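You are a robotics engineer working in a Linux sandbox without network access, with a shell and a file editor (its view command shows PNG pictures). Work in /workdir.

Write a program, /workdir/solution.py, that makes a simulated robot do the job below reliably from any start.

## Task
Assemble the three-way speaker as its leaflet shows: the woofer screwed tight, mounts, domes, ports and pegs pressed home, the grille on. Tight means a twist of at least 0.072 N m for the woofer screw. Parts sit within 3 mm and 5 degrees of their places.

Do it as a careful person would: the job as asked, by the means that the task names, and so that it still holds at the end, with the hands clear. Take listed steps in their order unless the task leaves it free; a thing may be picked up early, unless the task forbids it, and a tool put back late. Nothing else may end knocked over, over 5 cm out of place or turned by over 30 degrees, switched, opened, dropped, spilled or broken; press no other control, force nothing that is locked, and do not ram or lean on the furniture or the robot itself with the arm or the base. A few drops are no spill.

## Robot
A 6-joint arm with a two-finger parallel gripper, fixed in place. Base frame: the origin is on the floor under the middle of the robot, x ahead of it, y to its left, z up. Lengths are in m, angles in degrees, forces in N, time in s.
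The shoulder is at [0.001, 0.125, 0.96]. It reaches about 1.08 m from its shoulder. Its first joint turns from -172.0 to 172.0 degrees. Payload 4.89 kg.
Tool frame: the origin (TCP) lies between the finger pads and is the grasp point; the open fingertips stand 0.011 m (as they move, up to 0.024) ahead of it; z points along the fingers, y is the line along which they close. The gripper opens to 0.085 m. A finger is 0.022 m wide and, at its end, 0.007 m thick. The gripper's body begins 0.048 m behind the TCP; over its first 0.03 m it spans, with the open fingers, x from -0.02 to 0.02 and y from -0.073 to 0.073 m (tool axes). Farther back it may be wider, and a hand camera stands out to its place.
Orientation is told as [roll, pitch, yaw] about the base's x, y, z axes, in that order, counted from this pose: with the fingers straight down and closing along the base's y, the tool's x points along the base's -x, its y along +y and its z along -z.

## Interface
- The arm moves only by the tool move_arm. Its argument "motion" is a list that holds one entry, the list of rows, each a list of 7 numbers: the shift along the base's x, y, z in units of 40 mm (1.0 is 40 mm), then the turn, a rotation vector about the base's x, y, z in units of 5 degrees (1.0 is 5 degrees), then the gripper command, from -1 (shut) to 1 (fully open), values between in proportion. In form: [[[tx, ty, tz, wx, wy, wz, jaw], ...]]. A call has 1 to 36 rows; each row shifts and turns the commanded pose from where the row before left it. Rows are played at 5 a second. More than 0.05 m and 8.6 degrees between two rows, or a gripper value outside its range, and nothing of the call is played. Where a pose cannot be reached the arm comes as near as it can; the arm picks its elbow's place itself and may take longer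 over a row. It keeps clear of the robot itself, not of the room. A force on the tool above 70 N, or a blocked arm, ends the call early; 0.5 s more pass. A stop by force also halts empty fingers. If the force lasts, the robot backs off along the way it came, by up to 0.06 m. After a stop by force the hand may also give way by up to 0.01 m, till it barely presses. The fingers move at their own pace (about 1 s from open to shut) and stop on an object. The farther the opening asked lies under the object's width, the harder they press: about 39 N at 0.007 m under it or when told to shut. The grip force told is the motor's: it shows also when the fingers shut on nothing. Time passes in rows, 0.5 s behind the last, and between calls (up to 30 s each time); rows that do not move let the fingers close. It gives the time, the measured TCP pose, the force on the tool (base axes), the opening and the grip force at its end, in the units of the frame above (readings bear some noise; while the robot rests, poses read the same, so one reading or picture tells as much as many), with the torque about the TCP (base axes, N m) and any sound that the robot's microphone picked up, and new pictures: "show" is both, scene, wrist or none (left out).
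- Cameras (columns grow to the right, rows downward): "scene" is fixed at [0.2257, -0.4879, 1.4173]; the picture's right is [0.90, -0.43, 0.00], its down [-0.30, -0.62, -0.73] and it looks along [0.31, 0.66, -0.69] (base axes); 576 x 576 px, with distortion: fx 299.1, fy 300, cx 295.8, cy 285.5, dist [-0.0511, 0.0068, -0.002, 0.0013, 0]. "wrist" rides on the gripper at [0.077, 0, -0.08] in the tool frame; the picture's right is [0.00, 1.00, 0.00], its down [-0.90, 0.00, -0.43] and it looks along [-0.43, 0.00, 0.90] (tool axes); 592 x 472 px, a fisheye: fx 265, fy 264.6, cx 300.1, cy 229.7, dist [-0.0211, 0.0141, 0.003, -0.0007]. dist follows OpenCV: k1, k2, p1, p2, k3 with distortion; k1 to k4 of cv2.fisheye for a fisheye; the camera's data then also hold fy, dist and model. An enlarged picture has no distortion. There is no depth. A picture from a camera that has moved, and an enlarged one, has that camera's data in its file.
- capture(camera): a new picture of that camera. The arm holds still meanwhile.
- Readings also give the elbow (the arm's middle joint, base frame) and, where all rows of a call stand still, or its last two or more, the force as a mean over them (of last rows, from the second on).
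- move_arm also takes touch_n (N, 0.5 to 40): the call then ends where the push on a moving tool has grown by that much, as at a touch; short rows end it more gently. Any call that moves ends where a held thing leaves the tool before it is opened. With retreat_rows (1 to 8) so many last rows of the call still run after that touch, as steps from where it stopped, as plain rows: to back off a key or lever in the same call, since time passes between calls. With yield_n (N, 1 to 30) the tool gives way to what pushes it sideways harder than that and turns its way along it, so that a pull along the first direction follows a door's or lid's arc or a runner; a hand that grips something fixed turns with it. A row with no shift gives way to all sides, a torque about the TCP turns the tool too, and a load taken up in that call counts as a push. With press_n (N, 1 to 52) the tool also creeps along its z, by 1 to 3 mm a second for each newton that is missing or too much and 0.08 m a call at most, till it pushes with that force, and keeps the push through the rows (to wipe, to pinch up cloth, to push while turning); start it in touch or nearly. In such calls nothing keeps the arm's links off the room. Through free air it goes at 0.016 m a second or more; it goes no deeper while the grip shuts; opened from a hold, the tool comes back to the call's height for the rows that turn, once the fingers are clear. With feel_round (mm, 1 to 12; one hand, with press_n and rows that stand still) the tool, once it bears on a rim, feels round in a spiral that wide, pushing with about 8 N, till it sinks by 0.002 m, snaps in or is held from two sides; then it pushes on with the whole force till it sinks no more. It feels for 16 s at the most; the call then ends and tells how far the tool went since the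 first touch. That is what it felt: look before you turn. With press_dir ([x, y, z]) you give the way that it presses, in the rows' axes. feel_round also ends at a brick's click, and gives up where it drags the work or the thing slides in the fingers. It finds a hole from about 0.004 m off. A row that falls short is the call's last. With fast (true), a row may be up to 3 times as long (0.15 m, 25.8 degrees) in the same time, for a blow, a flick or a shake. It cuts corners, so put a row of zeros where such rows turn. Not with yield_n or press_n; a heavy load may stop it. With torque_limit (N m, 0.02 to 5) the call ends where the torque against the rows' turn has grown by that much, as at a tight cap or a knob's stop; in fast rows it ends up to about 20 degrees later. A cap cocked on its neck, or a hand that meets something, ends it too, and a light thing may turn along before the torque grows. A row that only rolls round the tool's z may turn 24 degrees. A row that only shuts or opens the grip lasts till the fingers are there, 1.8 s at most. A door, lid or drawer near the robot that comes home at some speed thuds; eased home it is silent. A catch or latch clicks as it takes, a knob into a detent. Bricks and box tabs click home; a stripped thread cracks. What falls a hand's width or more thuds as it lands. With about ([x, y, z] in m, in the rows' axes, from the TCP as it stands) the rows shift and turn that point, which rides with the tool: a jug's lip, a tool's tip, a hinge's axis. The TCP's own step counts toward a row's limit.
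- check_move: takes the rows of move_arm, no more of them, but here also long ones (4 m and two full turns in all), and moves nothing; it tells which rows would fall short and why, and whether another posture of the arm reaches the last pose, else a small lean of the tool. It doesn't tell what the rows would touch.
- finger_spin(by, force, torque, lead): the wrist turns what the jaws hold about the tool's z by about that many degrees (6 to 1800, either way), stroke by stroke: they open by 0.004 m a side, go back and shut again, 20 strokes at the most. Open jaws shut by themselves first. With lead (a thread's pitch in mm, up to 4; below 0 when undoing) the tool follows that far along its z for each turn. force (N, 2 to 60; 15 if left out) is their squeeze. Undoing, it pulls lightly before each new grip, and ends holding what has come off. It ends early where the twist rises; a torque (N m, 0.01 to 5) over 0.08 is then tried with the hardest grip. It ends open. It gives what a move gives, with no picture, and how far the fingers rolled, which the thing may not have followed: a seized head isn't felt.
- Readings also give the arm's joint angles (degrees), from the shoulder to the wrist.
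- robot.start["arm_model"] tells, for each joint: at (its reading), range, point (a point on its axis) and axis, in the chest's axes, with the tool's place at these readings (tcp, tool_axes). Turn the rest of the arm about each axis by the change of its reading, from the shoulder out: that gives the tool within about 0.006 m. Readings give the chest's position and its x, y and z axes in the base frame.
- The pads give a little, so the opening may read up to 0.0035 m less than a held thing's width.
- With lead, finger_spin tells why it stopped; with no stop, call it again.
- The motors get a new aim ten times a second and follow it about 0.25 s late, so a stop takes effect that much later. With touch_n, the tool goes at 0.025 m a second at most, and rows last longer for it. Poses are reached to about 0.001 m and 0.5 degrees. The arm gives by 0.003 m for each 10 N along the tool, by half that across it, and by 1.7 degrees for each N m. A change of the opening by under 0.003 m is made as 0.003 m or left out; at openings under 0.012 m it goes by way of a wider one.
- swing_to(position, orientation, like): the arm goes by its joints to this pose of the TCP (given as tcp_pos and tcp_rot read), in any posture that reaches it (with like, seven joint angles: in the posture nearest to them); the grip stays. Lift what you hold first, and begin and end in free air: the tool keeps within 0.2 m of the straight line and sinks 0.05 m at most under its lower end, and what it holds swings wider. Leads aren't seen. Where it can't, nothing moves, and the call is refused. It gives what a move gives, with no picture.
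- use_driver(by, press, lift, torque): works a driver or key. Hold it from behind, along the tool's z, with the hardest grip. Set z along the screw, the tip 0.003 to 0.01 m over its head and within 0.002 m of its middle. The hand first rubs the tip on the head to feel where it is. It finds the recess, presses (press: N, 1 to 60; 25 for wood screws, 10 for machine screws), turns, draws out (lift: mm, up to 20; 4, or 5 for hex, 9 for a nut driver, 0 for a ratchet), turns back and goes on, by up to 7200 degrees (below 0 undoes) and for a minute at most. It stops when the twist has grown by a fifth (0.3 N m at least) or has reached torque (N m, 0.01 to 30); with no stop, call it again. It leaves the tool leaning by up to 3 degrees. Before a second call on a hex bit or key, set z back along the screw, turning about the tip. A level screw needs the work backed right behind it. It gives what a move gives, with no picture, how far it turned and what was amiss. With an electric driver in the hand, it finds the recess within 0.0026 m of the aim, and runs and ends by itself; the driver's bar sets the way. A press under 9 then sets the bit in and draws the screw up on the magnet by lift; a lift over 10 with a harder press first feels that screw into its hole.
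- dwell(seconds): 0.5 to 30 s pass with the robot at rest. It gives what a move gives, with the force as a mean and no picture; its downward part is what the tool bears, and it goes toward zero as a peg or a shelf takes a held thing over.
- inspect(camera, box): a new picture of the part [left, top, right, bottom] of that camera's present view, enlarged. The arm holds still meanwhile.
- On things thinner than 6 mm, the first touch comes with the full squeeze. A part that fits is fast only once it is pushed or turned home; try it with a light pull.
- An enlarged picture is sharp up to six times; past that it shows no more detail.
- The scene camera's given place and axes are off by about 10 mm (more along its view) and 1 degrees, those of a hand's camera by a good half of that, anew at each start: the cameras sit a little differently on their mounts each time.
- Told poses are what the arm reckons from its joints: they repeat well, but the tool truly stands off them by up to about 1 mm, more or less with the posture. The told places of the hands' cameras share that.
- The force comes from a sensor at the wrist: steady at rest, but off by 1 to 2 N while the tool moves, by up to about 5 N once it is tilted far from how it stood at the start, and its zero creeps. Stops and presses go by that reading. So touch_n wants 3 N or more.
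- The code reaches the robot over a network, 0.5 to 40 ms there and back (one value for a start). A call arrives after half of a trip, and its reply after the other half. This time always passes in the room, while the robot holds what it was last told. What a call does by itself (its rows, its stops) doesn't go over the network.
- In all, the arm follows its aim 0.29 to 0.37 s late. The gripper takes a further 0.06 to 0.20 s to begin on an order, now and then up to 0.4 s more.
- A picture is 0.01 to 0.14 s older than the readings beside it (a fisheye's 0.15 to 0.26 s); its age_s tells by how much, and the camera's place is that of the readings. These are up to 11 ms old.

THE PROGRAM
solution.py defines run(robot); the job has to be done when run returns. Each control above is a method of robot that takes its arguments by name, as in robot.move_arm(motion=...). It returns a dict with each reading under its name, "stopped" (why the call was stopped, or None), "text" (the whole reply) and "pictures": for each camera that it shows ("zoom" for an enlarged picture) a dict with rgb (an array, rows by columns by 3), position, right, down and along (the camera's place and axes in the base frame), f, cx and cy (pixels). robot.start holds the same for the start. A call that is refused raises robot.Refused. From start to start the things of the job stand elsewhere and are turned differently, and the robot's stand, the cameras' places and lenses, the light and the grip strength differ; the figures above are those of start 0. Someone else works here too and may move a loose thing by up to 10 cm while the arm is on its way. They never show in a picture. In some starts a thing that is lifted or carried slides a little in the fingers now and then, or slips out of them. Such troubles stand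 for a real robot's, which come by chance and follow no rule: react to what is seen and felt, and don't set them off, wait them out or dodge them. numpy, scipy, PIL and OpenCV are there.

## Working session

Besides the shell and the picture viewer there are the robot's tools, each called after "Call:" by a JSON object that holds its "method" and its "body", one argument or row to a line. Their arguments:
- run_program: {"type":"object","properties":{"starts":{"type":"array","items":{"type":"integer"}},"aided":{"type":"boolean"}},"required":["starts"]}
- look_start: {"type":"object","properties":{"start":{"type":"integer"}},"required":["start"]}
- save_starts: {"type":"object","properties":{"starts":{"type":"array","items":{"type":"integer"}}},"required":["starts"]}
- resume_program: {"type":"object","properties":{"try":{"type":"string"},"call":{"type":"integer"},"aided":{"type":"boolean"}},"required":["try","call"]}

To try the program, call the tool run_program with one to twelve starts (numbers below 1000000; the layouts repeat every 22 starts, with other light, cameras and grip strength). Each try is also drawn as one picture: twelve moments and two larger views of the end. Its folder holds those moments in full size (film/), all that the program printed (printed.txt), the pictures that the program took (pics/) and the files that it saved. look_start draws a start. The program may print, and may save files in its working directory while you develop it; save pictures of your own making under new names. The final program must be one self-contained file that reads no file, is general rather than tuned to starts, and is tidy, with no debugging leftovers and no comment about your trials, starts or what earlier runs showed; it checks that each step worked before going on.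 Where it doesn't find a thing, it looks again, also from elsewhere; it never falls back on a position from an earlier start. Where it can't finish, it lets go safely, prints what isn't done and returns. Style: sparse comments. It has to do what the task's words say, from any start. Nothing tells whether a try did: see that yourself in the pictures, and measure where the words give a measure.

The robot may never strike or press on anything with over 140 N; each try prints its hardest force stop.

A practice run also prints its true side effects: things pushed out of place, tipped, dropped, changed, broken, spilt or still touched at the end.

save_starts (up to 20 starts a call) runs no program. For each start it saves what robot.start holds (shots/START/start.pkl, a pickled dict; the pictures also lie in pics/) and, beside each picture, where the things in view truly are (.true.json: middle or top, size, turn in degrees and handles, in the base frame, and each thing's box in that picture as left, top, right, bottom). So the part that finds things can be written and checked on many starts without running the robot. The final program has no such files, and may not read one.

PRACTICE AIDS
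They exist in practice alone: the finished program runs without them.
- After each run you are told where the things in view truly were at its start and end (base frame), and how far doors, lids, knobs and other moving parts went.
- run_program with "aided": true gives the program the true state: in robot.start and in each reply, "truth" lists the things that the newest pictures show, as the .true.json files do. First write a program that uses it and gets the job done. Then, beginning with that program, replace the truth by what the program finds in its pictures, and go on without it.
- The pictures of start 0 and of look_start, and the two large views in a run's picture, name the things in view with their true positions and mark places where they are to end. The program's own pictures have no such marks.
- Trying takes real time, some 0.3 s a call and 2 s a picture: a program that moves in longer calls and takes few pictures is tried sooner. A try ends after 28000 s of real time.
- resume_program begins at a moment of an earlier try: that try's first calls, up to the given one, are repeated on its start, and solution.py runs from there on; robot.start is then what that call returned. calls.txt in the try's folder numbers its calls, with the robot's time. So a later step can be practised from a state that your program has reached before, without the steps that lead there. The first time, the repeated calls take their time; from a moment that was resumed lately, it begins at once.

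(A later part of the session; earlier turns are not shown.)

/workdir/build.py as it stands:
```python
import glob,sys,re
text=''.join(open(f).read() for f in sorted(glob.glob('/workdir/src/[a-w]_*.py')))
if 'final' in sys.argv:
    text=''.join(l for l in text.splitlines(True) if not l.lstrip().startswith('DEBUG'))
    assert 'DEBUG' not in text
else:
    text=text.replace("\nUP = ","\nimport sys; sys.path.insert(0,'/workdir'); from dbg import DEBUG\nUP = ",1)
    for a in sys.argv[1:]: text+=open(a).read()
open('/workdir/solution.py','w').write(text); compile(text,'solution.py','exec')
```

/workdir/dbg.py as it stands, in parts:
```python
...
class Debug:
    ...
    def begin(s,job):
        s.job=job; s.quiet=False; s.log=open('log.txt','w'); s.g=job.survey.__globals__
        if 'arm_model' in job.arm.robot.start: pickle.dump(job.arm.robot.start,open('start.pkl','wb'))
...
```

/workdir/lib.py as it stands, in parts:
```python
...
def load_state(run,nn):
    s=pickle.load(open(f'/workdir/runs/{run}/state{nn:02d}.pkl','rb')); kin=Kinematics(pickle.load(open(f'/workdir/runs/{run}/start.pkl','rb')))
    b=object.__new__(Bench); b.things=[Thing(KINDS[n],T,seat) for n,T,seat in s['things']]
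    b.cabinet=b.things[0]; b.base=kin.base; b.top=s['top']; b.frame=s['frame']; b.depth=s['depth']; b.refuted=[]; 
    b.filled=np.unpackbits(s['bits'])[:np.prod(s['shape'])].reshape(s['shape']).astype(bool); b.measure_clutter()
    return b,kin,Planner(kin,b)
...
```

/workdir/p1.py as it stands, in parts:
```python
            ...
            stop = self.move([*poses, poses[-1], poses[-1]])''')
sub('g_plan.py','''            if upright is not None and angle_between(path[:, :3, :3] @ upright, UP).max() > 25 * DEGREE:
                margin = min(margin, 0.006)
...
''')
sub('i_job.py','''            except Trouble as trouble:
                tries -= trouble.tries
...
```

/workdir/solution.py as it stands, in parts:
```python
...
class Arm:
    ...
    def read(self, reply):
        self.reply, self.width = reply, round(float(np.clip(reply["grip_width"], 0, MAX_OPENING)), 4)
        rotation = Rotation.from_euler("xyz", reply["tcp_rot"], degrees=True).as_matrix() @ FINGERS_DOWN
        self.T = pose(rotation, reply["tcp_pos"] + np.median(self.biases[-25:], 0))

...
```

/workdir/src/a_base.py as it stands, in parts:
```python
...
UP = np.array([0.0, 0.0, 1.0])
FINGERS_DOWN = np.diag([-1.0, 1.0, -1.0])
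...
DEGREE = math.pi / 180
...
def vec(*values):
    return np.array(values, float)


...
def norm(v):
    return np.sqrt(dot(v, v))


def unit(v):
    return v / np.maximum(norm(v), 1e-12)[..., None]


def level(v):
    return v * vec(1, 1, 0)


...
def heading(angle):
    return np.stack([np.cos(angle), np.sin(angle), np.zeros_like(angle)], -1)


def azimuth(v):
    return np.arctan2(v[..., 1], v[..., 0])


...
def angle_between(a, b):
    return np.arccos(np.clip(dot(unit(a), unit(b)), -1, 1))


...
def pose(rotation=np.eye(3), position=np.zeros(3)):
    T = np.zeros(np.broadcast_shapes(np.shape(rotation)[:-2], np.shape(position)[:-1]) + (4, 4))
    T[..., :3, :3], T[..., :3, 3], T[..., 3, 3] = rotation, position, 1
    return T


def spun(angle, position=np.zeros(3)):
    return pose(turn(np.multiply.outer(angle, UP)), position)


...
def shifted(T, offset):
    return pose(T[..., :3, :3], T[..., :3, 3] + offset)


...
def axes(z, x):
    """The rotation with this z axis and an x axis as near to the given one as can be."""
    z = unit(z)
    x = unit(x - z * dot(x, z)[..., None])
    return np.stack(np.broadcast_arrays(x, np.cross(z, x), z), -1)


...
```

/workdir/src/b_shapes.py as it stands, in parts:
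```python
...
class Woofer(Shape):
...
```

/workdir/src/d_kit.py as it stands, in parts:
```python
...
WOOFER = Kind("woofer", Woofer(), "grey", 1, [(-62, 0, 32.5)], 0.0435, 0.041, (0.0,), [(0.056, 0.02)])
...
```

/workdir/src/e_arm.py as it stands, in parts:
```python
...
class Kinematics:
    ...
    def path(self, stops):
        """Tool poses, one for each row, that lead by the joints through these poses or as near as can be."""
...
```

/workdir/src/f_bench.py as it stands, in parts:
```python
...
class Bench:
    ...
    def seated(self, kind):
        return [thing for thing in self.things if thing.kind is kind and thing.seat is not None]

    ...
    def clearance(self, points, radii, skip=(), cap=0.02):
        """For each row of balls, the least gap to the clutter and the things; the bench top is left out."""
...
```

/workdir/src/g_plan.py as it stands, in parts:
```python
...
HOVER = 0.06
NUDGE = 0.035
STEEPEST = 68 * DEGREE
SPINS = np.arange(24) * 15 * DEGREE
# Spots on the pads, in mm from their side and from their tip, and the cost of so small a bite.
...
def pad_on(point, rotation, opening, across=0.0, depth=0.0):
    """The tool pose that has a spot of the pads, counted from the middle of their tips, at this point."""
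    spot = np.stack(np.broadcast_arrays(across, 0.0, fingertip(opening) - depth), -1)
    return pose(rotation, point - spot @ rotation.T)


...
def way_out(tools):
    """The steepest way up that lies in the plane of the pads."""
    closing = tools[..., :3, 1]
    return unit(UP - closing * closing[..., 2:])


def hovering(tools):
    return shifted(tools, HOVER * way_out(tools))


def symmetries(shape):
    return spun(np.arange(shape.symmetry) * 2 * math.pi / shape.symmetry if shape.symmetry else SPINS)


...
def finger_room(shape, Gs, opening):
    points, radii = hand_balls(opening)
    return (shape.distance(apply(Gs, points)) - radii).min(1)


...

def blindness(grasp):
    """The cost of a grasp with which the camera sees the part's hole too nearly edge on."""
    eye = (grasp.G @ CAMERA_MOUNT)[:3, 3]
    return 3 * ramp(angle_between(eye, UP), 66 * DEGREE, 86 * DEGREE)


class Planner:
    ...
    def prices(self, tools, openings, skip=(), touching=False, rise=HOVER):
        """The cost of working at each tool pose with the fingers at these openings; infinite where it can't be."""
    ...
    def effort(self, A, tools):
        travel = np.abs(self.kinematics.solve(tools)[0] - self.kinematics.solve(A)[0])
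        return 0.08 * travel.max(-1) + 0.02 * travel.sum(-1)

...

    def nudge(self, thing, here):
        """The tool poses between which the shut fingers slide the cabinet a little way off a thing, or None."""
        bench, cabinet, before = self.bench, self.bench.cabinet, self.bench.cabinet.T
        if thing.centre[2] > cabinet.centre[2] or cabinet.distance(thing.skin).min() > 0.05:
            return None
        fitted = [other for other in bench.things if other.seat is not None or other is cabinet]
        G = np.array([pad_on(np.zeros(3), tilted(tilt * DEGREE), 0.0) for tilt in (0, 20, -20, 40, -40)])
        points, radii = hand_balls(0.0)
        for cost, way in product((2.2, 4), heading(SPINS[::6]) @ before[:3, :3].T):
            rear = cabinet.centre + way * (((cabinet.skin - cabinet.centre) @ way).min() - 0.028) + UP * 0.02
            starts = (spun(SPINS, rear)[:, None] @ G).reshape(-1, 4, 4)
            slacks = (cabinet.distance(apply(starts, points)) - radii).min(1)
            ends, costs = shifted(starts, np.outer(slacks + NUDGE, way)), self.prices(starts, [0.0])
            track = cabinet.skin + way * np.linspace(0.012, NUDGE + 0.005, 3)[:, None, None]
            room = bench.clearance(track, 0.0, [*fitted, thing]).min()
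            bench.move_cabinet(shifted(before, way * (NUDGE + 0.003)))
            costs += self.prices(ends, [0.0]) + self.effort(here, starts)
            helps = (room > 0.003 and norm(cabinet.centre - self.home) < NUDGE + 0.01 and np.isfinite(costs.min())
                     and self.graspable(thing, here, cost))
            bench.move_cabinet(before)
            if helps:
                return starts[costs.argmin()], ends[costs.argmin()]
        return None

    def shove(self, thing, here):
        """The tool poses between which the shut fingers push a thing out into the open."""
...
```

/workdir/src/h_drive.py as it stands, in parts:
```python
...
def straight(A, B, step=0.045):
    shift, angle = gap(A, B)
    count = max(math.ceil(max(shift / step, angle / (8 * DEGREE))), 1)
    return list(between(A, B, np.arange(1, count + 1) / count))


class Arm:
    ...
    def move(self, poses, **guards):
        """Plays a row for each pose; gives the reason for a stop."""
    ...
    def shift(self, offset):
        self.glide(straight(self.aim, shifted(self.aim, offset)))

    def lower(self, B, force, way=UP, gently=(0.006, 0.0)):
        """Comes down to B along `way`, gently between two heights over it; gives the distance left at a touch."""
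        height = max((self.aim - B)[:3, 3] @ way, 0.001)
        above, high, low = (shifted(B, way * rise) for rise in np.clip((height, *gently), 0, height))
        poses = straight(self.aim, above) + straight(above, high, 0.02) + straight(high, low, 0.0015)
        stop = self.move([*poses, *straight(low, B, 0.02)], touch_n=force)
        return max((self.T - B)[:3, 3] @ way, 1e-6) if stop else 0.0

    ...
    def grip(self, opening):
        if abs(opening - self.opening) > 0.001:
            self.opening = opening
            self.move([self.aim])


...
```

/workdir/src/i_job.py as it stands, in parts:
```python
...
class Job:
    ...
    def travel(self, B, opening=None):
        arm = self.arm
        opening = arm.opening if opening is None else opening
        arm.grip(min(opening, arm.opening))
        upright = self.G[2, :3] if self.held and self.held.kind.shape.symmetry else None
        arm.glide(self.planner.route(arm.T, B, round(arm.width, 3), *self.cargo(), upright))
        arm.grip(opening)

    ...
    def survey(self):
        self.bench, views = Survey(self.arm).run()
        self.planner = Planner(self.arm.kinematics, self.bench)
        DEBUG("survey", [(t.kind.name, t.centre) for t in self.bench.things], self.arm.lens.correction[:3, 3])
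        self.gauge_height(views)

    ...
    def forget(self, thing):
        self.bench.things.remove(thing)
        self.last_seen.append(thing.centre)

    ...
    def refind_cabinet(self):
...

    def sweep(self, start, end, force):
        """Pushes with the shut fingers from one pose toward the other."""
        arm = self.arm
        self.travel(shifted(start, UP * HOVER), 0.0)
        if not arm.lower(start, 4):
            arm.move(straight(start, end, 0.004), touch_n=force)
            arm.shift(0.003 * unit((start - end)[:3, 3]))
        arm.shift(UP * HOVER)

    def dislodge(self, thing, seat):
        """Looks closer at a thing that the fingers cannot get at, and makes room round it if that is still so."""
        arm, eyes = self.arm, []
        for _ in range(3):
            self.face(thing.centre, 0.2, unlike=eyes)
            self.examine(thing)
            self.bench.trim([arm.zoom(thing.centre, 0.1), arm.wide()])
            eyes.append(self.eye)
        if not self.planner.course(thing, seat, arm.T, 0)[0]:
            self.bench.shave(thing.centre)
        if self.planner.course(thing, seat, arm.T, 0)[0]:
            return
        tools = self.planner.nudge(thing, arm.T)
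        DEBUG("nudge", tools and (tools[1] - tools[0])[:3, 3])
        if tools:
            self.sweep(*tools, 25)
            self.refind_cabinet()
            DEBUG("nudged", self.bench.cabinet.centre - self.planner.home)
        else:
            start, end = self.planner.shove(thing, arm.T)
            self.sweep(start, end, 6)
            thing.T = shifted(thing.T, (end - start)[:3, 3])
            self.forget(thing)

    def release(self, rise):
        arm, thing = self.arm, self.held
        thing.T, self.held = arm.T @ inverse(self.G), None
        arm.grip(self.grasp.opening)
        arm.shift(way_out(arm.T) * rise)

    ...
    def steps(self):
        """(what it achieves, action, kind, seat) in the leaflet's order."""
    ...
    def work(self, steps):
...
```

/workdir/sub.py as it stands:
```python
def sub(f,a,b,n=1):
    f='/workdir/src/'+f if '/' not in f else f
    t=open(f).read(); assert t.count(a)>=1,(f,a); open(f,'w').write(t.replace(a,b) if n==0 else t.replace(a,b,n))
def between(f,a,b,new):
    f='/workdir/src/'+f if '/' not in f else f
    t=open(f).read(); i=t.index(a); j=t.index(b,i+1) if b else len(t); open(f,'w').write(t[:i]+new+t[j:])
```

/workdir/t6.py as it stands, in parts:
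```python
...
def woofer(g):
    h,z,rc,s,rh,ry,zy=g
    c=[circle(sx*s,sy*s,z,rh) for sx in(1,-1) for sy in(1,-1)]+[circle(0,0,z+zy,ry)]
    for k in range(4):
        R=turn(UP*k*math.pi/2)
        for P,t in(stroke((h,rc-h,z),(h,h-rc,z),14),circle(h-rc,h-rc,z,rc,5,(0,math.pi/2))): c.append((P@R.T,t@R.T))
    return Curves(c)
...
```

```bash
cd /workdir; python3 build.py final; awk 'length>120' solution.py | head -3; diff solution.py old/final_056.py; grep -n "#" solution.py | grep -v -- "-----" | cut -c1-150; grep -n "print(" solution.py; python3 - <<'E'
import ast,re,collections
src=open('/workdir/solution.py').read(); t=ast.parse(src)
names=collections.Counter(re.findall(r'[A-Za-z_]\w*',src))
for n in ast.walk(t):
    if isinstance(n,(ast.FunctionDef,ast.ClassDef)) and names[n.name]<2: print('unused',n.name)
    if isinstance(n,ast.FunctionDef):
        seg=collections.Counter(x.id for x in ast.walk(n) if isinstance(x,ast.Name) and isinstance(x.ctx,ast.Load))
        for x in ast.walk(n):
            if isinstance(x,ast.Name) and isinstance(x.ctx,ast.Store) and not seg[x.id] and x.id!='_': print('unused local',n.name,x.id,x.lineno)
        for a in n.args.args:
            if not seg[a.arg] and a.arg!='self': print('unused arg',n.name,a.arg)
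    if isinstance(n,(ast.Import,ast.ImportFrom)):
        for a in n.names:
            if names[a.asname or a.name]<2: print('unused import',a.name)
E
```

```text
1268c1268
<     tilts = np.arange(-21, 22) * 7.5 * DEGREE if turned else np.arange(-7, 8 + 3 * awkward) * 6 * DEGREE
---
>     tilts = np.arange(-21, 22) * 7.5 * DEGREE if turned else np.arange(-7, 8) * 6 * DEGREE
338:    mount: np.ndarray = field(default_factory=lambda: CAMERA_MOUNT)     # its told pose in the tool's frame
558:    seats: list = ()            # where it ends up, in mm in the cabinet's frame
559:    travel: float = 0.0         # from the mouth of its hole to its seat
560:    entry: float = 0.0          # how deep in its hole it stands by itself
561:    release: tuple = ()         # how far above its seat it may be let go, best first
562:    grips: tuple = ()           # (height along its axis, width there)
563:    straddle: tuple = ()        # (height, opening) at which the fingertips bear on it
564:    spare_grips: tuple = ()     # these serve only to move it
626:    seat: np.ndarray = None     # its seat in the cabinet's frame, once it is in its hole
627:    views: list = ()            # the last pictures of it, as long as it has not been touched
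1184:# Spots on the pads, in mm from their side and from their tip, and the cost of so small a bite.
1192:    G: np.ndarray               # the tool's pose in the thing's frame
1296:        self.spurned = []       # grasps with which the present step has gone wrong
1662:            # Rows go on from the arm's own aim, about which its true pose scatters; a stop resets that aim.
1674:            # Open fingers that have only borne on a part are also told that it has left them.
1768:    # The camera's place (outward, leftward, above the cabinet) and the side of the hand that it is turned to.
1846:    # Getting about and looking
2076:    # Taking and putting down
2197:    # Fitting
2293:    # The steps
2312:                print(f"{trouble}; trying again" if tries > 0 else trouble)
2363:            print("The speaker is assembled.")
2365:            print("Not done:", ", ".join(step[0] for step in steps))
unused arg distance points
```

```bash
cd /workdir; cat > t101.py <<'E'
from lib import *
import os,re
def haul(pl,w,here,pull=0.03):
    shape=w.kind.shape; opening=0.02
    Gs=[]
    for (ang,rad),skew,lean,side in product([(0,.039),(20,.042),(-20,.042),(45,.051)],(0,20,-20,40,-40),(42,48,54,60,66),(1,-1)):
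        way=-heading((ang+skew)*DEGREE); z=way*math.sin(lean*DEGREE)-UP*math.cos(lean*DEGREE)
        R=axes(z,side*np.cross(way,UP)); up=R[:,1]*np.sign(R[2,1])
        Gs.append(pad_on(rad*heading(ang*DEGREE)+UP*shape.FACE-0.004*up,R,0.008))
    Gs=np.array(Gs); Gs=Gs[finger_room(shape,Gs,opening)>0.001]
    tools=((w.T@symmetries(shape))[:,None]@Gs).reshape(-1,4,4)
    inward=unit(level(pl.bench.base-w.centre))
    c=pl.prices(tools,[opening],[w]); c2=c+pl.prices(shifted(tools,inward*pull),[opening],[w])
    lean=angle_between(tools[:,:3,2],-UP)/DEGREE
    return len(Gs),int(np.isfinite(c).sum()),int(np.isfinite(c2).sum()),int(round(lean[np.isfinite(c2)].max())) if np.isfinite(c2).any() else None
rng=np.random.default_rng(0); here=pose(FINGERS_DOWN,vec(.7,.4,1.0))
for d in sorted(glob.glob('runs/05[0458]*'))+sorted(glob.glob('runs/03[678]*')):
    run=d[5:]
    if not os.path.exists(d+'/state19.pkl'): continue
    fs=[f for f in sorted(glob.glob(d+'/f00[1-3].pkl'))]
    T0=pickle.load(open(fs[0],'rb'))
    if T0['kind']!='woofer': continue
    b,kin,pl=load_state(run,19); w=b.seated(WOOFER)[0]; w.seat=None; T0=T0['T0']
    r0=norm(level(T0[:3,3]-b.base))
    if r0<.985: continue
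    n=0; far=[]
    for k in range(300):
        w.T=shifted(T0,heading(rng.uniform(0,6.28))*rng.uniform(.04,.1))@spun(rng.uniform(-.4,.4))
        if b.clearance(w.skin,0.0,[w]).min()<0.004: continue
        n+=1
        if norm(level(w.centre-b.base))>1.078: far.append(w.T)
    out=[]
    for T in far[:4]:
        w.T=T; out.append((float(round(norm(level(w.centre-b.base)),3)),*haul(pl,w,here)[1:]))
    print(run,round(r0,3),'far share',round(len(far)/n,2),out,flush=True)
b,kin,pl=load_state('058_start155',19); w=b.seated(WOOFER)[0]; w.seat=None; w.T=spun(157*DEGREE,vec(1.053,.44,b.top)); print(haul(pl,w,here))
E
export OMP_NUM_THREADS=1 OPENBLAS_NUM_THREADS=1; time python3 t101.py
```

```text
050_start128 1.02 far share 0.15 [(1.108, 28, 24, 48), (1.09, 32, 29, 48), (1.095, 28, 26, 48), (1.095, 26, 25, 48)]
055_start133 1.028 far share 0.26 [(1.083, 48, 46, 60), (1.092, 44, 41, 60), (1.081, 60, 50, 60), (1.103, 44, 42, 60)]
055_start136 1.032 far share 0.27 [(1.105, 41, 39, 60), (1.093, 70, 66, 60), (1.123, 23, 23, 60), (1.099, 54, 54, 60)]
058_start155 1.028 far share 0.24 [(1.12, 22, 22, 60), (1.101, 30, 30, 60), (1.109, 45, 45, 60), (1.083, 65, 59, 60)]
037_start31 1.013 far share 0.13 [(1.095, 54, 50, 60), (1.102, 50, 49, 60), (1.081, 29, 29, 60), (1.095, 42, 40, 60)]
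038_start40 1.022 far share 0.16 [(1.092, 44, 44, 60), (1.088, 44, 44, 60), (1.08, 46, 46, 60), (1.083, 50, 50, 60)]
(156, 46, 46, 60)
real	0m8.171s
user	0m7.317s
sys	0m0.589s
```

```bash
cd /workdir; cat > _ed.py <<'E'
from sub import *
sub('g_plan.py','''def blindness(grasp):''','''def rim_pinches():
    """Tool poses in the woofer's frame with a finger over and a finger under the edge of its plate."""
    for (bearing, edge), lean, side in product(((0, 0.047), (math.pi / 4, 0.062)), SPINS[3:5], (1, -1)):
        width, way = 0.004 * math.sin(lean) + 0.012 * math.cos(lean), -heading(bearing)
        rotation = axes(way * math.sin(lean) - UP * math.cos(lean), side * np.cross(way, UP))
        yield pad_on(way * (0.012 - edge) + UP * Woofer.FACE + rotation[:, 1] * side * width / 2, rotation, width)


def blindness(grasp):''')
sub('g_plan.py','''    def nudge(self, thing, here):''','''    def haul(self, woofer, here):
        """The tool poses between which the fingers draw the woofer nearer by its edge, or None."""
        starts = ((woofer.T @ symmetries(WOOFER.shape))[:, None] @ np.array(list(rim_pinches()))).reshape(-1, 4, 4)
        costs = (self.prices(starts, [PINCH], [woofer]) + self.effort(here, starts) + 9 * -starts[:, 2, 2])
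        inward = azimuth(self.bench.base - woofer.centre)
        for length, way in product((0.05, 0.025), heading(inward + vec(0, 25, -25, 50, -50) * DEGREE)):
            track, ends = woofer.skin + way * np.linspace(0.006, length, 4)[:, None, None], shifted(starts, way * length)
            totals = costs + self.prices(ends, [PINCH], [woofer])
            if np.isfinite(totals.min()) and self.bench.clearance(track, 0.0, [woofer]).min() > 0.002:
                return starts[totals.argmin()], ends[totals.argmin()]
        return None

    def nudge(self, thing, here):''')
sub('g_plan.py','NUDGE = 0.035\n','NUDGE = 0.035\nPINCH = 0.022\n')
between('i_job.py','    def sweep(self, start, end, force):','    def dislodge(','''    def sweep(self, start, end, force, opening=0.0):
        """Pushes with the shut fingers, or draws what they shut on, from one pose toward the other."""
        arm = self.arm
        self.travel(hovering(start), opening)
        if not arm.lower(start, 4, way_out(start)):
            arm.grip(0.0)
            arm.move(straight(start, end, 0.004), touch_n=force)
            arm.shift(0.003 * unit((start - end)[:3, 3]))
            arm.grip(opening)
        arm.shift(way_out(start) * HOVER)

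''')
E
python3 _ed.py; sed -n '/def sweep/,/def release/p' src/i_job.py; cat > t101.py <<'E'
from lib import *
import os,re
Gs=np.array(list(rim_pinches()))
print((finger_room(WOOFER.shape,Gs,PINCH)*1000).round(1),(finger_room(WOOFER.shape,Gs,0.011)*1000).round(1),(finger_room(WOOFER.shape,Gs,0.0095)*1000).round(1)); print(Gs[:2])
def haul(pl,w,here):
    r=pl.haul(w,here)
    return r and (round(angle_between(r[0][:3,2],-UP)/DEGREE),round(norm((r[1]-r[0])[:3,3])*1000))
rng=np.random.default_rng(0); here=pose(FINGERS_DOWN,vec(.7,.4,1.0))
for run in '050_start128 055_start133 055_start136 058_start155 037_start31 038_start40'.split():
    T0=pickle.load(open(f'runs/{run}/f001.pkl','rb'))['T0']
    b,kin,pl=load_state(run,19); w=b.seated(WOOFER)[0]; w.seat=None
    out=[]
    for k in range(300):
        w.T=shifted(T0,heading(rng.uniform(0,6.28))*rng.uniform(.04,.1))@spun(rng.uniform(-.8,.8))
        if b.clearance(w.skin,0.0,[w]).min()<0.004 or len(out)>7: continue
        if norm(level(w.centre-b.base))>1.078: out.append((float(round(norm(level(w.centre-b.base)),3)),haul(pl,w,here)))
    print(run,out,flush=True)
b,kin,pl=load_state('058_start155',19); w=b.seated(WOOFER)[0]; w.seat=None; w.T=spun(157*DEGREE,vec(1.053,.44,b.top)); print(haul(pl,w,here))
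E
export OMP_NUM_THREADS=1 OPENBLAS_NUM_THREADS=1; time python3 t101.py
```

```text
    def sweep(self, start, end, force, opening=0.0):
        """Pushes with the shut fingers, or draws what they shut on, from one pose toward the other."""
        arm = self.arm
        self.travel(hovering(start), opening)
        if not arm.lower(start, 4, way_out(start)):
            arm.grip(0.0)
            arm.move(straight(start, end, 0.004), touch_n=force)
            arm.shift(0.003 * unit((start - end)[:3, 3]))
            arm.grip(opening)
        arm.shift(way_out(start) * HOVER)

    def dislodge(self, thing, seat):
        """Looks closer at a thing that the fingers cannot get at, and makes room round it if that is still so."""
        arm, eyes = self.arm, []
        for _ in range(3):
            self.face(thing.centre, 0.2, unlike=eyes)
            self.examine(thing)
            self.bench.trim([arm.zoom(thing.centre, 0.1), arm.wide()])
            eyes.append(self.eye)
        if not self.planner.course(thing, seat, arm.T, 0)[0]:
            self.bench.shave(thing.centre)
        if self.planner.course(thing, seat, arm.T, 0)[0]:
            return
        tools = self.planner.nudge(thing, arm.T)
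        DEBUG("nudge", tools and (tools[1] - tools[0])[:3, 3])
        if tools:
            self.sweep(*tools, 25)
            self.refind_cabinet()
            DEBUG("nudged", self.bench.cabinet.centre - self.planner.home)
        else:
            start, end = self.planner.shove(thing, arm.T)
            self.sweep(start, end, 6)
            thing.T = shifted(thing.T, (end - start)[:3, 3])
            self.forget(thing)

    def release(self, rise):
[4.  4.  5.6 5.6 4.  4.  5.6 5.6] [-0.1 -0.1  0.6  0.6 -0.1 -0.1  0.6  0.6] [-0.6 -0.6  0.   0.  -0.6 -0.6  0.   0. ]
[[[ 0.      0.7071 -0.7071  0.0562]
  [ 1.      0.     -0.      0.    ]
  [ 0.     -0.7071 -0.7071  0.0607]
  [ 0.      0.      0.      1.    ]]

 [[ 0.     -0.7071 -0.7071  0.0562]
  [-1.      0.     -0.      0.    ]
  [ 0.      0.7071 -0.7071  0.0607]
  [ 0.      0.      0.      1.    ]]]
050_start128 [(1.108, (45, 50)), (1.09, (45, 50)), (1.095, (45, 50)), (1.095, (45, 50)), (1.104, (45, 50)), (1.103, (45, 50)), (1.11, (45, 50)), (1.081, (45, 50))]
055_start133 [(1.083, (45, 50)), (1.092, (60, 50)), (1.081, (60, 50)), (1.103, (60, 50)), (1.125, (45, 50)), (1.097, (45, 50)), (1.086, (45, 50)), (1.109, (60, 50))]
055_start136 [(1.093, (60, 50)), (1.123, None), (1.099, (60, 50)), (1.107, (45, 50)), (1.101, (60, 50)), (1.129, None), (1.082, (60, 50)), (1.129, None)]
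058_start155 [(1.12, None), (1.101, (60, 50)), (1.109, (60, 50)), (1.083, (45, 50)), (1.092, (45, 50)), (1.104, (45, 50)), (1.12, (45, 50)), (1.107, (45, 50))]
037_start31 [(1.095, (60, 50)), (1.102, (45, 50)), (1.081, (60, 50)), (1.095, (45, 50)), (1.091, (45, 50)), (1.08, (60, 50)), (1.09, (60, 50)), (1.092, (45, 50))]
038_start40 [(1.092, (45, 50)), (1.088, (60, 50)), (1.08, (60, 50)), (1.083, (45, 50)), (1.101, (45, 50)), (1.089, (45, 50)), (1.093, (60, 50)), (1.105, (45, 50))]
(45, 50)
real	0m4.164s
user	0m3.929s
sys	0m0.204s
```

```bash
cd /workdir; cat > _ed.py <<'E'
from sub import *
between('i_job.py','        tools = self.planner.nudge(thing, arm.T)\n','    def release(','''        haul = thing.kind is WOOFER and self.planner.haul(thing, arm.T)
        nudge = not haul and self.planner.nudge(thing, arm.T)
        DEBUG("nudge", nudge and (nudge[1] - nudge[0])[:3, 3], "haul", haul and (haul[1] - haul[0])[:3, 3], haul and haul[0][:3, 2])
        if nudge:
            self.sweep(*nudge, 25, 0.0)
            self.refind_cabinet()
            DEBUG("nudged", self.bench.cabinet.centre - self.planner.home)
        else:
            start, end = haul or self.planner.shove(thing, arm.T)
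            self.sweep(start, end, *((15, PINCH) if haul else (6, 0.0)))
            thing.T = shifted(thing.T, (end - start)[:3, 3])
            self.forget(thing)

''')
sub('i_job.py','def sweep(self, start, end, force, opening=0.0):','def sweep(self, start, end, force, opening):')
sub('i_job.py','''            arm.move(straight(start, end, 0.004), touch_n=force)
''','''            DEBUG("swept from", arm.width, arm.reply["ft_force"], arm.reply["moment"])
            arm.move(straight(start, end, 0.004), touch_n=force)
            DEBUG("swept to", arm.width, arm.reply["ft_force"], arm.reply["moment"])
''')
sub('g_plan.py','''        costs = (self.prices(starts, [PINCH], [woofer]) + self.effort(here, starts) + 9 * -starts[:, 2, 2])
''','''        costs = self.prices(starts, [PINCH], [woofer]) + self.effort(here, starts) - 9 * starts[:, 2, 2]
''')
sub('g_plan.py','''            track, ends = woofer.skin + way * np.linspace(0.006, length, 4)[:, None, None], shifted(starts, way * length)
            totals''','''            track = woofer.skin + way * np.linspace(0.006, length, 4)[:, None, None]
            ends = shifted(starts, way * length)
            totals''')
E
python3 _ed.py; cat > e7.py <<'E'


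def run(robot):
    job = Job(robot); DEBUG.begin(job); job.survey()
    b, pl, arm = job.bench, job.planner, job.arm
    old, left = pl.course, [3 * 2]
    def course(thing, *a):
        if thing.kind is WOOFER and left[0]:
            left[0] -= 1
            return None, False
        return old(thing, *a)
    pl.course = course
    job.work(job.steps()[:1])
E
python3 build.py e7.py
```

```text
(no output)
```

Call:
{"method": "run_program", "body": {
  "starts": [155,128,133],
  "aided": true
}}

```text
start 155: the program ran to its end; ended at 256 s after 144 calls; force stops 0; side effects: none; picture: runs/060_start155/film.png
truly, at the start (base frame, m): three-way cabinet middle [0.752, 0.474, 0.758], turned 137.0 degrees; square woofer middle [1.019, 0.371, 0.753], turned 147.0 degrees; slatted grille middle [0.511, 0.683, 0.725], turned -41.0 degrees; midrange mount middle [0.548, 0.387, 0.74], turned 99.0 degrees; dome midrange middle [0.946, 0.244, 0.739], turned -128.0 degrees; tweeter mount middle [0.663, 0.355, 0.735], turned -49.0 degrees; dome tweeter middle [0.875, 0.086, 0.734], turned -113.0 degrees; bass port middle [0.619, 0.242, 0.736], turned 142.0 degrees; bass port middle [0.848, 0.285, 0.736], turned 117.0 degrees; grille peg middle [0.516, 0.68, 0.737], turned -155.0 degrees; grille peg middle [0.584, 0.705, 0.737], turned -146.0 degrees; grille peg middle [0.615, 0.392, 0.727], turned -149.0 degrees; grille peg middle [0.651, 0.291, 0.727], turned 68.0 degrees; peg block middle [0.424, 0.537, 0.73], turned -45.0 degrees
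truly, at the end (base frame, m): three-way cabinet middle [0.752, 0.474, 0.758], turned 137.0 degrees; square woofer middle [0.797, 0.432, 0.785], turned 137.0 degrees; slatted grille middle [0.511, 0.683, 0.725], turned -41.0 degrees; woofer screw middle [0.745, 0.143, 0.723], turned -42.0 degrees; midrange mount middle [0.548, 0.387, 0.74], turned 99.0 degrees; dome midrange middle [0.946, 0.244, 0.739], turned -128.0 degrees; tweeter mount middle [0.663, 0.355, 0.735], turned -49.0 degrees; dome tweeter middle [0.875, 0.086, 0.734], turned -113.0 degrees; bass port middle [0.619, 0.242, 0.736], turned 142.0 degrees; bass port middle [0.848, 0.285, 0.736], turned 117.0 degrees; grille peg middle [0.516, 0.68, 0.737], turned -155.0 degrees; grille peg middle [0.584, 0.705, 0.737], turned -146.0 degrees; grille peg middle [0.615, 0.392, 0.727], turned -149.0 degrees; grille peg middle [0.651, 0.291, 0.727], turned 68.0 degrees; leaflet middle [0.895, 0.7, 0.853], turned -36.0 degrees; screw block middle [0.788, 0.166, 0.73], turned -45.0 degrees
truly, parts that move: electric cross screwdriver shaft turns from 0 (shut) to 360 (open) degrees: 0 at the start, 0 to 0 on the way, 0 at the end; way bar (green end pushed in: it drives in; red: o slides from -5 (shut) to 5 (open) mm: 5 at the start, 5 to 5 on the way, 5 at the end
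the woofer could not be taken where it was; trying again
stopped in row 3: the held thing left the tool; trying again
the woofer was not gripped; trying again
The speaker is assembled.

start 128: the program ran to its end; ended at 249 s after 141 calls; force stops 0; side effects: none; picture: runs/060_start128/film.png
truly, at the start (base frame, m): three-way cabinet middle [0.778, 0.354, 0.758], turned -45.0 degrees; square woofer middle [1.041, 0.283, 0.753], turned -26.0 degrees; slatted grille middle [0.555, 0.576, 0.725], turned -45.0 degrees; midrange mount middle [0.56, 0.312, 0.74], turned 79.0 degrees; dome midrange middle [0.797, -0.013, 0.739], turned -122.0 degrees; dome tweeter middle [0.921, 0.169, 0.734], turned -87.0 degrees; bass port middle [0.735, 0.196, 0.736], turned 66.0 degrees; bass port middle [0.664, 0.162, 0.736], turned 41.0 degrees; grille peg middle [0.577, 0.403, 0.727], turned -31.0 degrees; grille peg middle [0.645, 0.263, 0.727], turned 35.0 degrees
truly, at the end (base frame, m): three-way cabinet middle [0.778, 0.354, 0.758], turned -45.0 degrees; square woofer middle [0.734, 0.398, 0.785], turned -45.0 degrees; slatted grille middle [0.555, 0.576, 0.725], turned -45.0 degrees; midrange mount middle [0.56, 0.312, 0.74], turned 79.0 degrees; dome midrange middle [0.797, -0.013, 0.739], turned -122.0 degrees; tweeter mount middle [0.913, 0.414, 0.735], turned -146.0 degrees; dome tweeter middle [0.921, 0.169, 0.734], turned -87.0 degrees; bass port middle [0.735, 0.196, 0.736], turned 66.0 degrees; bass port middle [0.664, 0.162, 0.736], turned 41.0 degrees; grille peg middle [0.577, 0.403, 0.727], turned -31.0 degrees; grille peg middle [0.645, 0.263, 0.727], turned 35.0 degrees; grille peg middle [0.723, 0.534, 0.727],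 turned 127.0 degrees; grille peg middle [0.777, 0.535, 0.727], turned -170.0 degrees; screw block middle [0.824, 0.06, 0.73], turned -45.0 degrees; electric cross screwdriver middle [1.054, 0.003, 0.879], turned 55.0 degrees; cross screwdriver middle [1.1, 0.072, 0.821], turned 55.0 degrees
truly, parts that move: way bar (green end pushed in: it drives in; red: o slides from -5 (shut) to 5 (open) mm: 5 at the start, 5 to 5 on the way, 5 at the end
the woofer could not be taken where it was; trying again
the woofer could not be taken where it was; trying again
The speaker is assembled.

start 133: the program ran to its end; ended at 246 s after 140 calls; force stops 0; side effects: none; picture: runs/060_start133/film.png
truly, at the start (base frame, m): three-way cabinet middle [0.752, 0.473, 0.758], turned 137.0 degrees; square woofer middle [1.019, 0.371, 0.753], turned 147.0 degrees; slatted grille middle [0.511, 0.683, 0.725], turned -41.0 degrees; midrange mount middle [0.548, 0.387, 0.74], turned 99.0 degrees; dome midrange middle [0.946, 0.244, 0.739], turned -128.0 degrees; tweeter mount middle [0.663, 0.355, 0.735], turned -49.0 degrees; dome tweeter middle [0.875, 0.086, 0.734], turned -113.0 degrees; bass port middle [0.619, 0.242, 0.736], turned 142.0 degrees; bass port middle [0.848, 0.285, 0.736], turned 117.0 degrees; grille peg middle [0.615, 0.392, 0.727], turned -149.0 degrees; grille peg middle [0.651, 0.291, 0.727], turned 68.0 degrees; peg block middle [0.424, 0.537, 0.73], turned -45.0 degrees
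truly, at the end (base frame, m): three-way cabinet middle [0.752, 0.473, 0.758], turned 137.0 degrees; square woofer middle [0.797, 0.431, 0.785], turned 137.0 degrees; slatted grille middle [0.511, 0.683, 0.725], turned -41.0 degrees; woofer screw middle [0.745, 0.143, 0.723], turned -42.0 degrees; midrange mount middle [0.548, 0.387, 0.74], turned 99.0 degrees; dome midrange middle [0.946, 0.244, 0.739], turned -128.0 degrees; tweeter mount middle [0.663, 0.355, 0.735], turned -49.0 degrees; dome tweeter middle [0.875, 0.086, 0.734], turned -113.0 degrees; bass port middle [0.619, 0.242, 0.736], turned 142.0 degrees; bass port middle [0.848, 0.285, 0.736], turned 117.0 degrees; grille peg middle [0.516, 0.679, 0.737], turned -155.0 degrees; grille peg middle [0.584, 0.704, 0.737], turned -146.0 degrees; grille peg middle [0.615, 0.392, 0.727], turned -149.0 degrees; grille peg middle [0.651, 0.291, 0.727], turned 68.0 degrees; leaflet middle [0.895, 0.7, 0.853], turned -36.0 degrees; screw block middle [0.788, 0.166, 0.73], turned -45.0 degrees
truly, parts that move: way bar (green end pushed in: it drives in; red: o slides from -5 (shut) to 5 (open) mm: 5 at the start, 5 to 5 on the way, 5 at the end; electric cross screwdriver shaft turns from 0 (shut) to 360 (open) degrees: 0 at the start, 0 to 0 on the way, 0 at the end
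the woofer could not be taken where it was; trying again
the woofer could not be taken where it was; trying again
The speaker is assembled.
```

```bash
cd /workdir; for s in 155 128 133; do echo == $s; grep -v -E "cand|survey|regauge|register" runs/060_start$s/log.txt | tail -n +4 | cut -c1-170; done
```

```text
== 155
 111.2   221    #1 examine woofer q 0.88 d [ 0.3  -0.37  0.  ] rot [0.   0.   0.02]
 114.8   226    #2 examine woofer q 0.87 d [-0.07  0.06  0.  ] rot [0.   0.   0.02]
 122.2   233    #3 examine woofer q 0.81 d [ 0.26 -0.2   0.  ] rot [ 0.    0.   -0.07]
 122.2   236 nudge False haul [-0.05 -0.02  0.  ] [ 0.38  0.59 -0.71]
 131.9   243 swept from 0.0072 [-1.7, -2.3, 3.1] [0.13, -0.18, 0.08]
 135.2   246 swept to 0.0065 [1.9, 0.8, 6.3] [0.18, -0.13, -0.16]
 139.5   250 TROUBLE the woofer could not be taken where it was
 153.6   272    #4 anyhow woofer q 0.89 d [0. 0. 0.] rot [0. 0. 0.] axis [0. 0. 1.] at [-247.16  -67.85   34.94] evidence 0.51614517 mat 1
 163.7   280    #5 examine woofer q 0.8 d [0.59 0.06 0.  ] rot [-0.   -0.    0.02]
 167.1   285    #6 examine woofer q 0.83 d [-0.35  0.06  0.  ] rot [ 0.    0.   -0.01]
 172.0   291    #7 examine woofer q 0.85 d [ 0.19 -0.64  0.  ] rot [-0.   -0.    0.01]
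 172.0   293 nudge False haul [-0.05 -0.02  0.  ] [ 0.44  0.56 -0.71]
 184.0   301 swept from 0.0065 [-2.3, -2.9, 3.4] [0.13, -0.18, 0.03]
 187.2   307 swept to 0.0049 [1.9, 0.7, 6.2] [0.14, -0.21, -0.04]
 188.6   308    move {} | stopped in row 3: the held thing left the tool |  F [-0.9, -1.1, 2.3] err [-1.6  -1.08  1.9 ]
 188.6   308 TROUBLE stopped in row 3: the held thing left the tool
 188.6   308 plan woofer direct True cost 0.37/0.60 grasp 0.08 w 20/31 lean 24>24 r 0.99>0.85 z 752.2
 193.9   313    #8 examine woofer q 0.57 d [0.02 0.31 0.  ] rot [-0. -0.  0.]
 198.4   318    move {'touch_n': 4} | stopped in row 10: touch |  F [0.3, 0.4, 0.9] err [ 0.35 -0.37  2.07]
 199.8   319 grip woofer width 0 miss [-1.01 -0.48 -1.81] left 2.067 air 45.99
 202.6   322 TROUBLE the woofer was not gripped
 218.3   347    #9 anyhow woofer q 0.91 d [0. 0. 0.] rot [0. 0. 0.] axis [0. 0. 1.] at [-224.35  -33.3    34.94] evidence 0.5425949 mat 0.7923
 218.3   348 plan woofer direct True cost 0.47/0.58 grasp 0.00 w 20/31 lean 12>12 r 0.95>0.85 z 752.2
 234.3   358    #10 examine woofer q 0.86 d [0.38 0.1  0.  ] rot [-0.   -0.   -0.06]
 240.1   362 grip woofer width 0.0201 miss [ 0.11  0.95 -0.43] left 0 air 43.87
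 250.5   376 insert woofer depth 44.09 of 43.5 off [-0.34  0.52 -0.59] [-0.3, 0.6, -3.9]
 253.2   379    #16 sight woofer q 0.75 d [-0.26  0.15 -2.55] rot [ 0.19 -0.07  0.05] rise -0.55 astray 0.29 tilt [-0.08  0.19]
 253.2   379 woofer holes 0.3827
 253.2   379 checkpoint 0 cpu 96 MB 515
== 128
 113.8   241    #1 examine woofer q 0.85 d [ 0.26 -0.14  0.  ] rot [0.   0.   0.02]
 117.3   246    #2 examine woofer q 0.86 d [ 0.05 -0.06  0.  ] rot [ 0.    0.   -0.04]
 125.6   254    #3 examine woofer q 0.77 d [ 0.22 -0.11  0.  ] rot [ 0.    0.   -0.14]
 125.6   257 nudge False haul [-0.05 -0.01  0.  ] [ 0.38  0.78 -0.5 ]
 137.6   266 swept from 0.0084 [-1.6, 0.4, 2.1] [0.52, -0.36, -0.2]
 140.8   270 swept to 0.0051 [0.2, 0.5, 5.2] [0.28, -0.33, -0.29]
 147.0   276 TROUBLE the woofer could not be taken where it was
 160.4   298    #4 anyhow woofer q 0.99 d [0. 0. 0.] rot [0. 0. 0.] axis [ 0. -0.  1.] at [234.82 107.14  34.96] evidence 0.52945346 mat 0.9978
 171.0   306    #5 examine woofer q 0.85 d [ 0.52 -0.38  0.  ] rot [-0.  0.  0.]
 174.5   312    #6 examine woofer q 0.86 d [-0.16  0.65  0.  ] rot [ 0.   -0.   -0.03]
 177.9   317    #7 examine woofer q 0.88 d [0.5  0.08 0.  ] rot [ 0.   -0.   -0.03]
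 177.9   319 nudge False haul [-0.04 -0.03  0.  ] [ 0.57  0.41 -0.71]
 188.1   326 swept from 0.0063 [-2.9, -1.9, 2.9] [0.15, -0.26, 0.01]
 191.4   330    move {'touch_n': 15} | stopped in row 13: touch |  F [-2.4, -1.7, 3.2] err [5.52 4.26 1.78]
 191.4   330 swept to 0 [-2.4, -1.7, 3.2] [0.09, -0.15, 0.01]
 197.1   335 TROUBLE the woofer could not be taken where it was
 211.0   360    #8 anyhow woofer q 0.96 d [0. 0. 0.] rot [0. 0. 0.] axis [ 0. -0.  1.] at [233.27  76.06  34.96] evidence 0.5255736 mat 0.9697
 211.0   361 plan woofer direct True cost 0.51/0.71 grasp 0.08 w 20/31 lean 18>18 r 0.97>0.78 z 752.0
 225.6   370    #9 examine woofer q 0.86 d [0.3  0.19 0.  ] rot [ 0.    0.   -0.02]
 231.4   375 grip woofer width 0.0201 miss [-0.02 -0.52  0.05] left 0 air 46.83
 242.7   390 insert woofer depth 44.24 of 43.5 off [-0.12 -0.14 -0.74] [-1.6, 0.0, -2.2]
 245.4   393    #15 sight woofer q 0.84 d [ 0.03 -0.08 -2.66] rot [0.08 0.06 0.04] rise -0.66 astray 0.1 tilt [ 0.09 -0.02]
 245.4   393 woofer holes 0.1444
 245.4   393 checkpoint 0 cpu 97 MB 503
== 133
 112.1   240    #1 examine woofer q 0.91 d [0.15 0.23 0.  ] rot [0.   0.   0.01]
 115.7   245    #2 examine woofer q 0.83 d [-0.3   0.67  0.  ] rot [0.   0.   0.41]
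 123.1   254    #3 examine woofer q 0.83 d [ 0.32 -0.95  0.  ] rot [ 0.    0.   -0.32]
 123.1   256 nudge False haul [-0.05 -0.02  0.  ] [ 0.38  0.6  -0.71]
 133.0   263 swept from 0.0068 [-1.8, -4.1, 1.4] [0.51, -0.27, 0.07]
 136.2   268 swept to 0.0061 [2.2, -1.4, 2.6] [0.43, -0.2, -0.13]
 142.2   273 TROUBLE the woofer could not be taken where it was
 157.8   298    #4 anyhow woofer q 0.99 d [0. 0. 0.] rot [0. 0. 0.] axis [0. 0. 1.] at [-244.74  -67.61   34.94] evidence 0.53408426 mat 0.9893
 167.7   305    #5 examine woofer q 0.9 d [0.11 0.41 0.  ] rot [0.   0.   0.04]
 171.0   310    #6 examine woofer q 0.91 d [ 0.09 -0.06  0.  ] rot [0. 0. 0.]
 176.5   317    #7 examine woofer q 0.91 d [ 0.01 -0.23  0.  ] rot [-0.   -0.   -0.01]
 176.5   320 nudge False haul [-0.05 -0.02  0.  ] [ 0.4   0.59 -0.71]
 186.8   327 swept from 0.0097 [-1.3, -2.0, 1.7] [0.58, -0.34, 0.01]
 190.0   331 swept to 0.0065 [2.3, -2.3, 2.7] [0.67, -0.22, -0.05]
 194.7   335 TROUBLE the woofer could not be taken where it was
 209.2   359    #8 anyhow woofer q 1 d [0. 0. 0.] rot [0. 0. 0.] axis [0. 0. 1.] at [-227.52  -29.15   34.94] evidence 0.53362536 mat 0.8292
 209.2   359 plan woofer direct True cost 0.42/0.53 grasp 0.00 w 20/31 lean 12>12 r 0.94>0.85 z 751.9
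 224.4   372    #9 examine woofer q 0.92 d [0.38 0.3  0.  ] rot [-0.   -0.    0.01]
 230.2   376 grip woofer width 0.0202 miss [ 0.3   0.09 -0.42] left 0 air 43.87
 240.7   390 insert woofer depth 43.74 of 43.5 off [-0.1   0.05 -0.24] [-2.5, 0.6, -3.4]
 243.4   395    #15 sight woofer q 0.86 d [-0.32  0.02 -2.18] rot [-0.03 -0.01  0.03] rise -0.18 astray 0.33 tilt [ 0.03 -0.01]
 243.4   395 woofer holes 0.3501
 243.4   395 checkpoint 0 cpu 101 MB 505
```

```bash
cd /workdir; cat > _ed.py <<'E'
from sub import *
sub('i_job.py','''            arm.shift(0.003 * unit((start - end)[:3, 3]))
            arm.grip(opening)
''','''            arm.grip(opening)
            arm.shift(0.003 * unit((start - end)[:3, 3]))
''')
sub('i_job.py','''"""Looks closer at a thing that the fingers cannot get at, and makes room round it if that is still so."""''',
'''"""Looks closer at a thing that the fingers cannot get at; if that is still so, shifts it or the cabinet."""''')
E
python3 _ed.py; python3 build.py final; awk 'length>120' solution.py | head -3; diff old/final_056.py solution.py; cp -r src old/src_final061; cp solution.py old/final_061.py
```

```text
1181a1182
> PINCH = 0.022
1268c1269
<     tilts = np.arange(-21, 22) * 7.5 * DEGREE if turned else np.arange(-7, 8) * 6 * DEGREE
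---
>     tilts = np.arange(-21, 22) * 7.5 * DEGREE if turned else np.arange(-7, 8 + 3 * awkward) * 6 * DEGREE
1286a1288,1295
> def rim_pinches():
>     """Tool poses in the woofer's frame with a finger over and a finger under the edge of its plate."""
>     for (bearing, edge), lean, side in product(((0, 0.047), (math.pi / 4, 0.062)), SPINS[3:5], (1, -1)):
>         width, way = 0.004 * math.sin(lean) + 0.012 * math.cos(lean), -heading(bearing)
>         rotation = axes(way * math.sin(lean) - UP * math.cos(lean), side * np.cross(way, UP))
>         yield pad_on(way * (0.012 - edge) + UP * Woofer.FACE + rotation[:, 1] * side * width / 2, rotation, width)
> 
> 
1447a1457,1469
>     def haul(self, woofer, here):
>         """The tool poses between which the fingers draw the woofer nearer by its edge, or None."""
>         starts = ((woofer.T @ symmetries(WOOFER.shape))[:, None] @ np.array(list(rim_pinches()))).reshape(-1, 4, 4)
>         costs = self.prices(starts, [PINCH], [woofer]) + self.effort(here, starts) - 9 * starts[:, 2, 2]
>         inward = azimuth(self.bench.base - woofer.centre)
>         for length, way in product((0.05, 0.025), heading(inward + vec(0, 25, -25, 50, -50) * DEGREE)):
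>             track = woofer.skin + way * np.linspace(0.006, length, 4)[:, None, None]
>             ends = shifted(starts, way * length)
>             totals = costs + self.prices(ends, [PINCH], [woofer])
>             if np.isfinite(totals.min()) and self.bench.clearance(track, 0.0, [woofer]).min() > 0.002:
>                 return starts[totals.argmin()], ends[totals.argmin()]
>         return None
> 
2123,2124c2145,2146
<     def sweep(self, start, end, force):
<         """Pushes with the shut fingers from one pose toward the other."""
---
>     def sweep(self, start, end, force, opening):
>         """Pushes with the shut fingers, or draws what they shut on, from one pose toward the other."""
2126,2127c2148,2150
<         self.travel(shifted(start, UP * HOVER), 0.0)
<         if not arm.lower(start, 4):
---
>         self.travel(hovering(start), opening)
>         if not arm.lower(start, 4, way_out(start)):
>             arm.grip(0.0)
2128a2152
>             arm.grip(opening)
2130c2154
<         arm.shift(UP * HOVER)
---
>         arm.shift(way_out(start) * HOVER)
2133c2157
<         """Looks closer at a thing that the fingers cannot get at, and makes room round it if that is still so."""
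---
>         """Looks closer at a thing that the fingers cannot get at; if that is still so, shifts it or the cabinet."""
2144,2146c2168,2171
<         tools = self.planner.nudge(thing, arm.T)
<         if tools:
<             self.sweep(*tools, 25)
---
>         haul = thing.kind is WOOFER and self.planner.haul(thing, arm.T)
>         nudge = not haul and self.planner.nudge(thing, arm.T)
>         if nudge:
>             self.sweep(*nudge, 25, 0.0)
2149,2150c2174,2175
<             start, end = self.planner.shove(thing, arm.T)
<             self.sweep(start, end, 6)
---
>             start, end = haul or self.planner.shove(thing, arm.T)
>             self.sweep(start, end, *((15, PINCH) if haul else (6, 0.0)))
```

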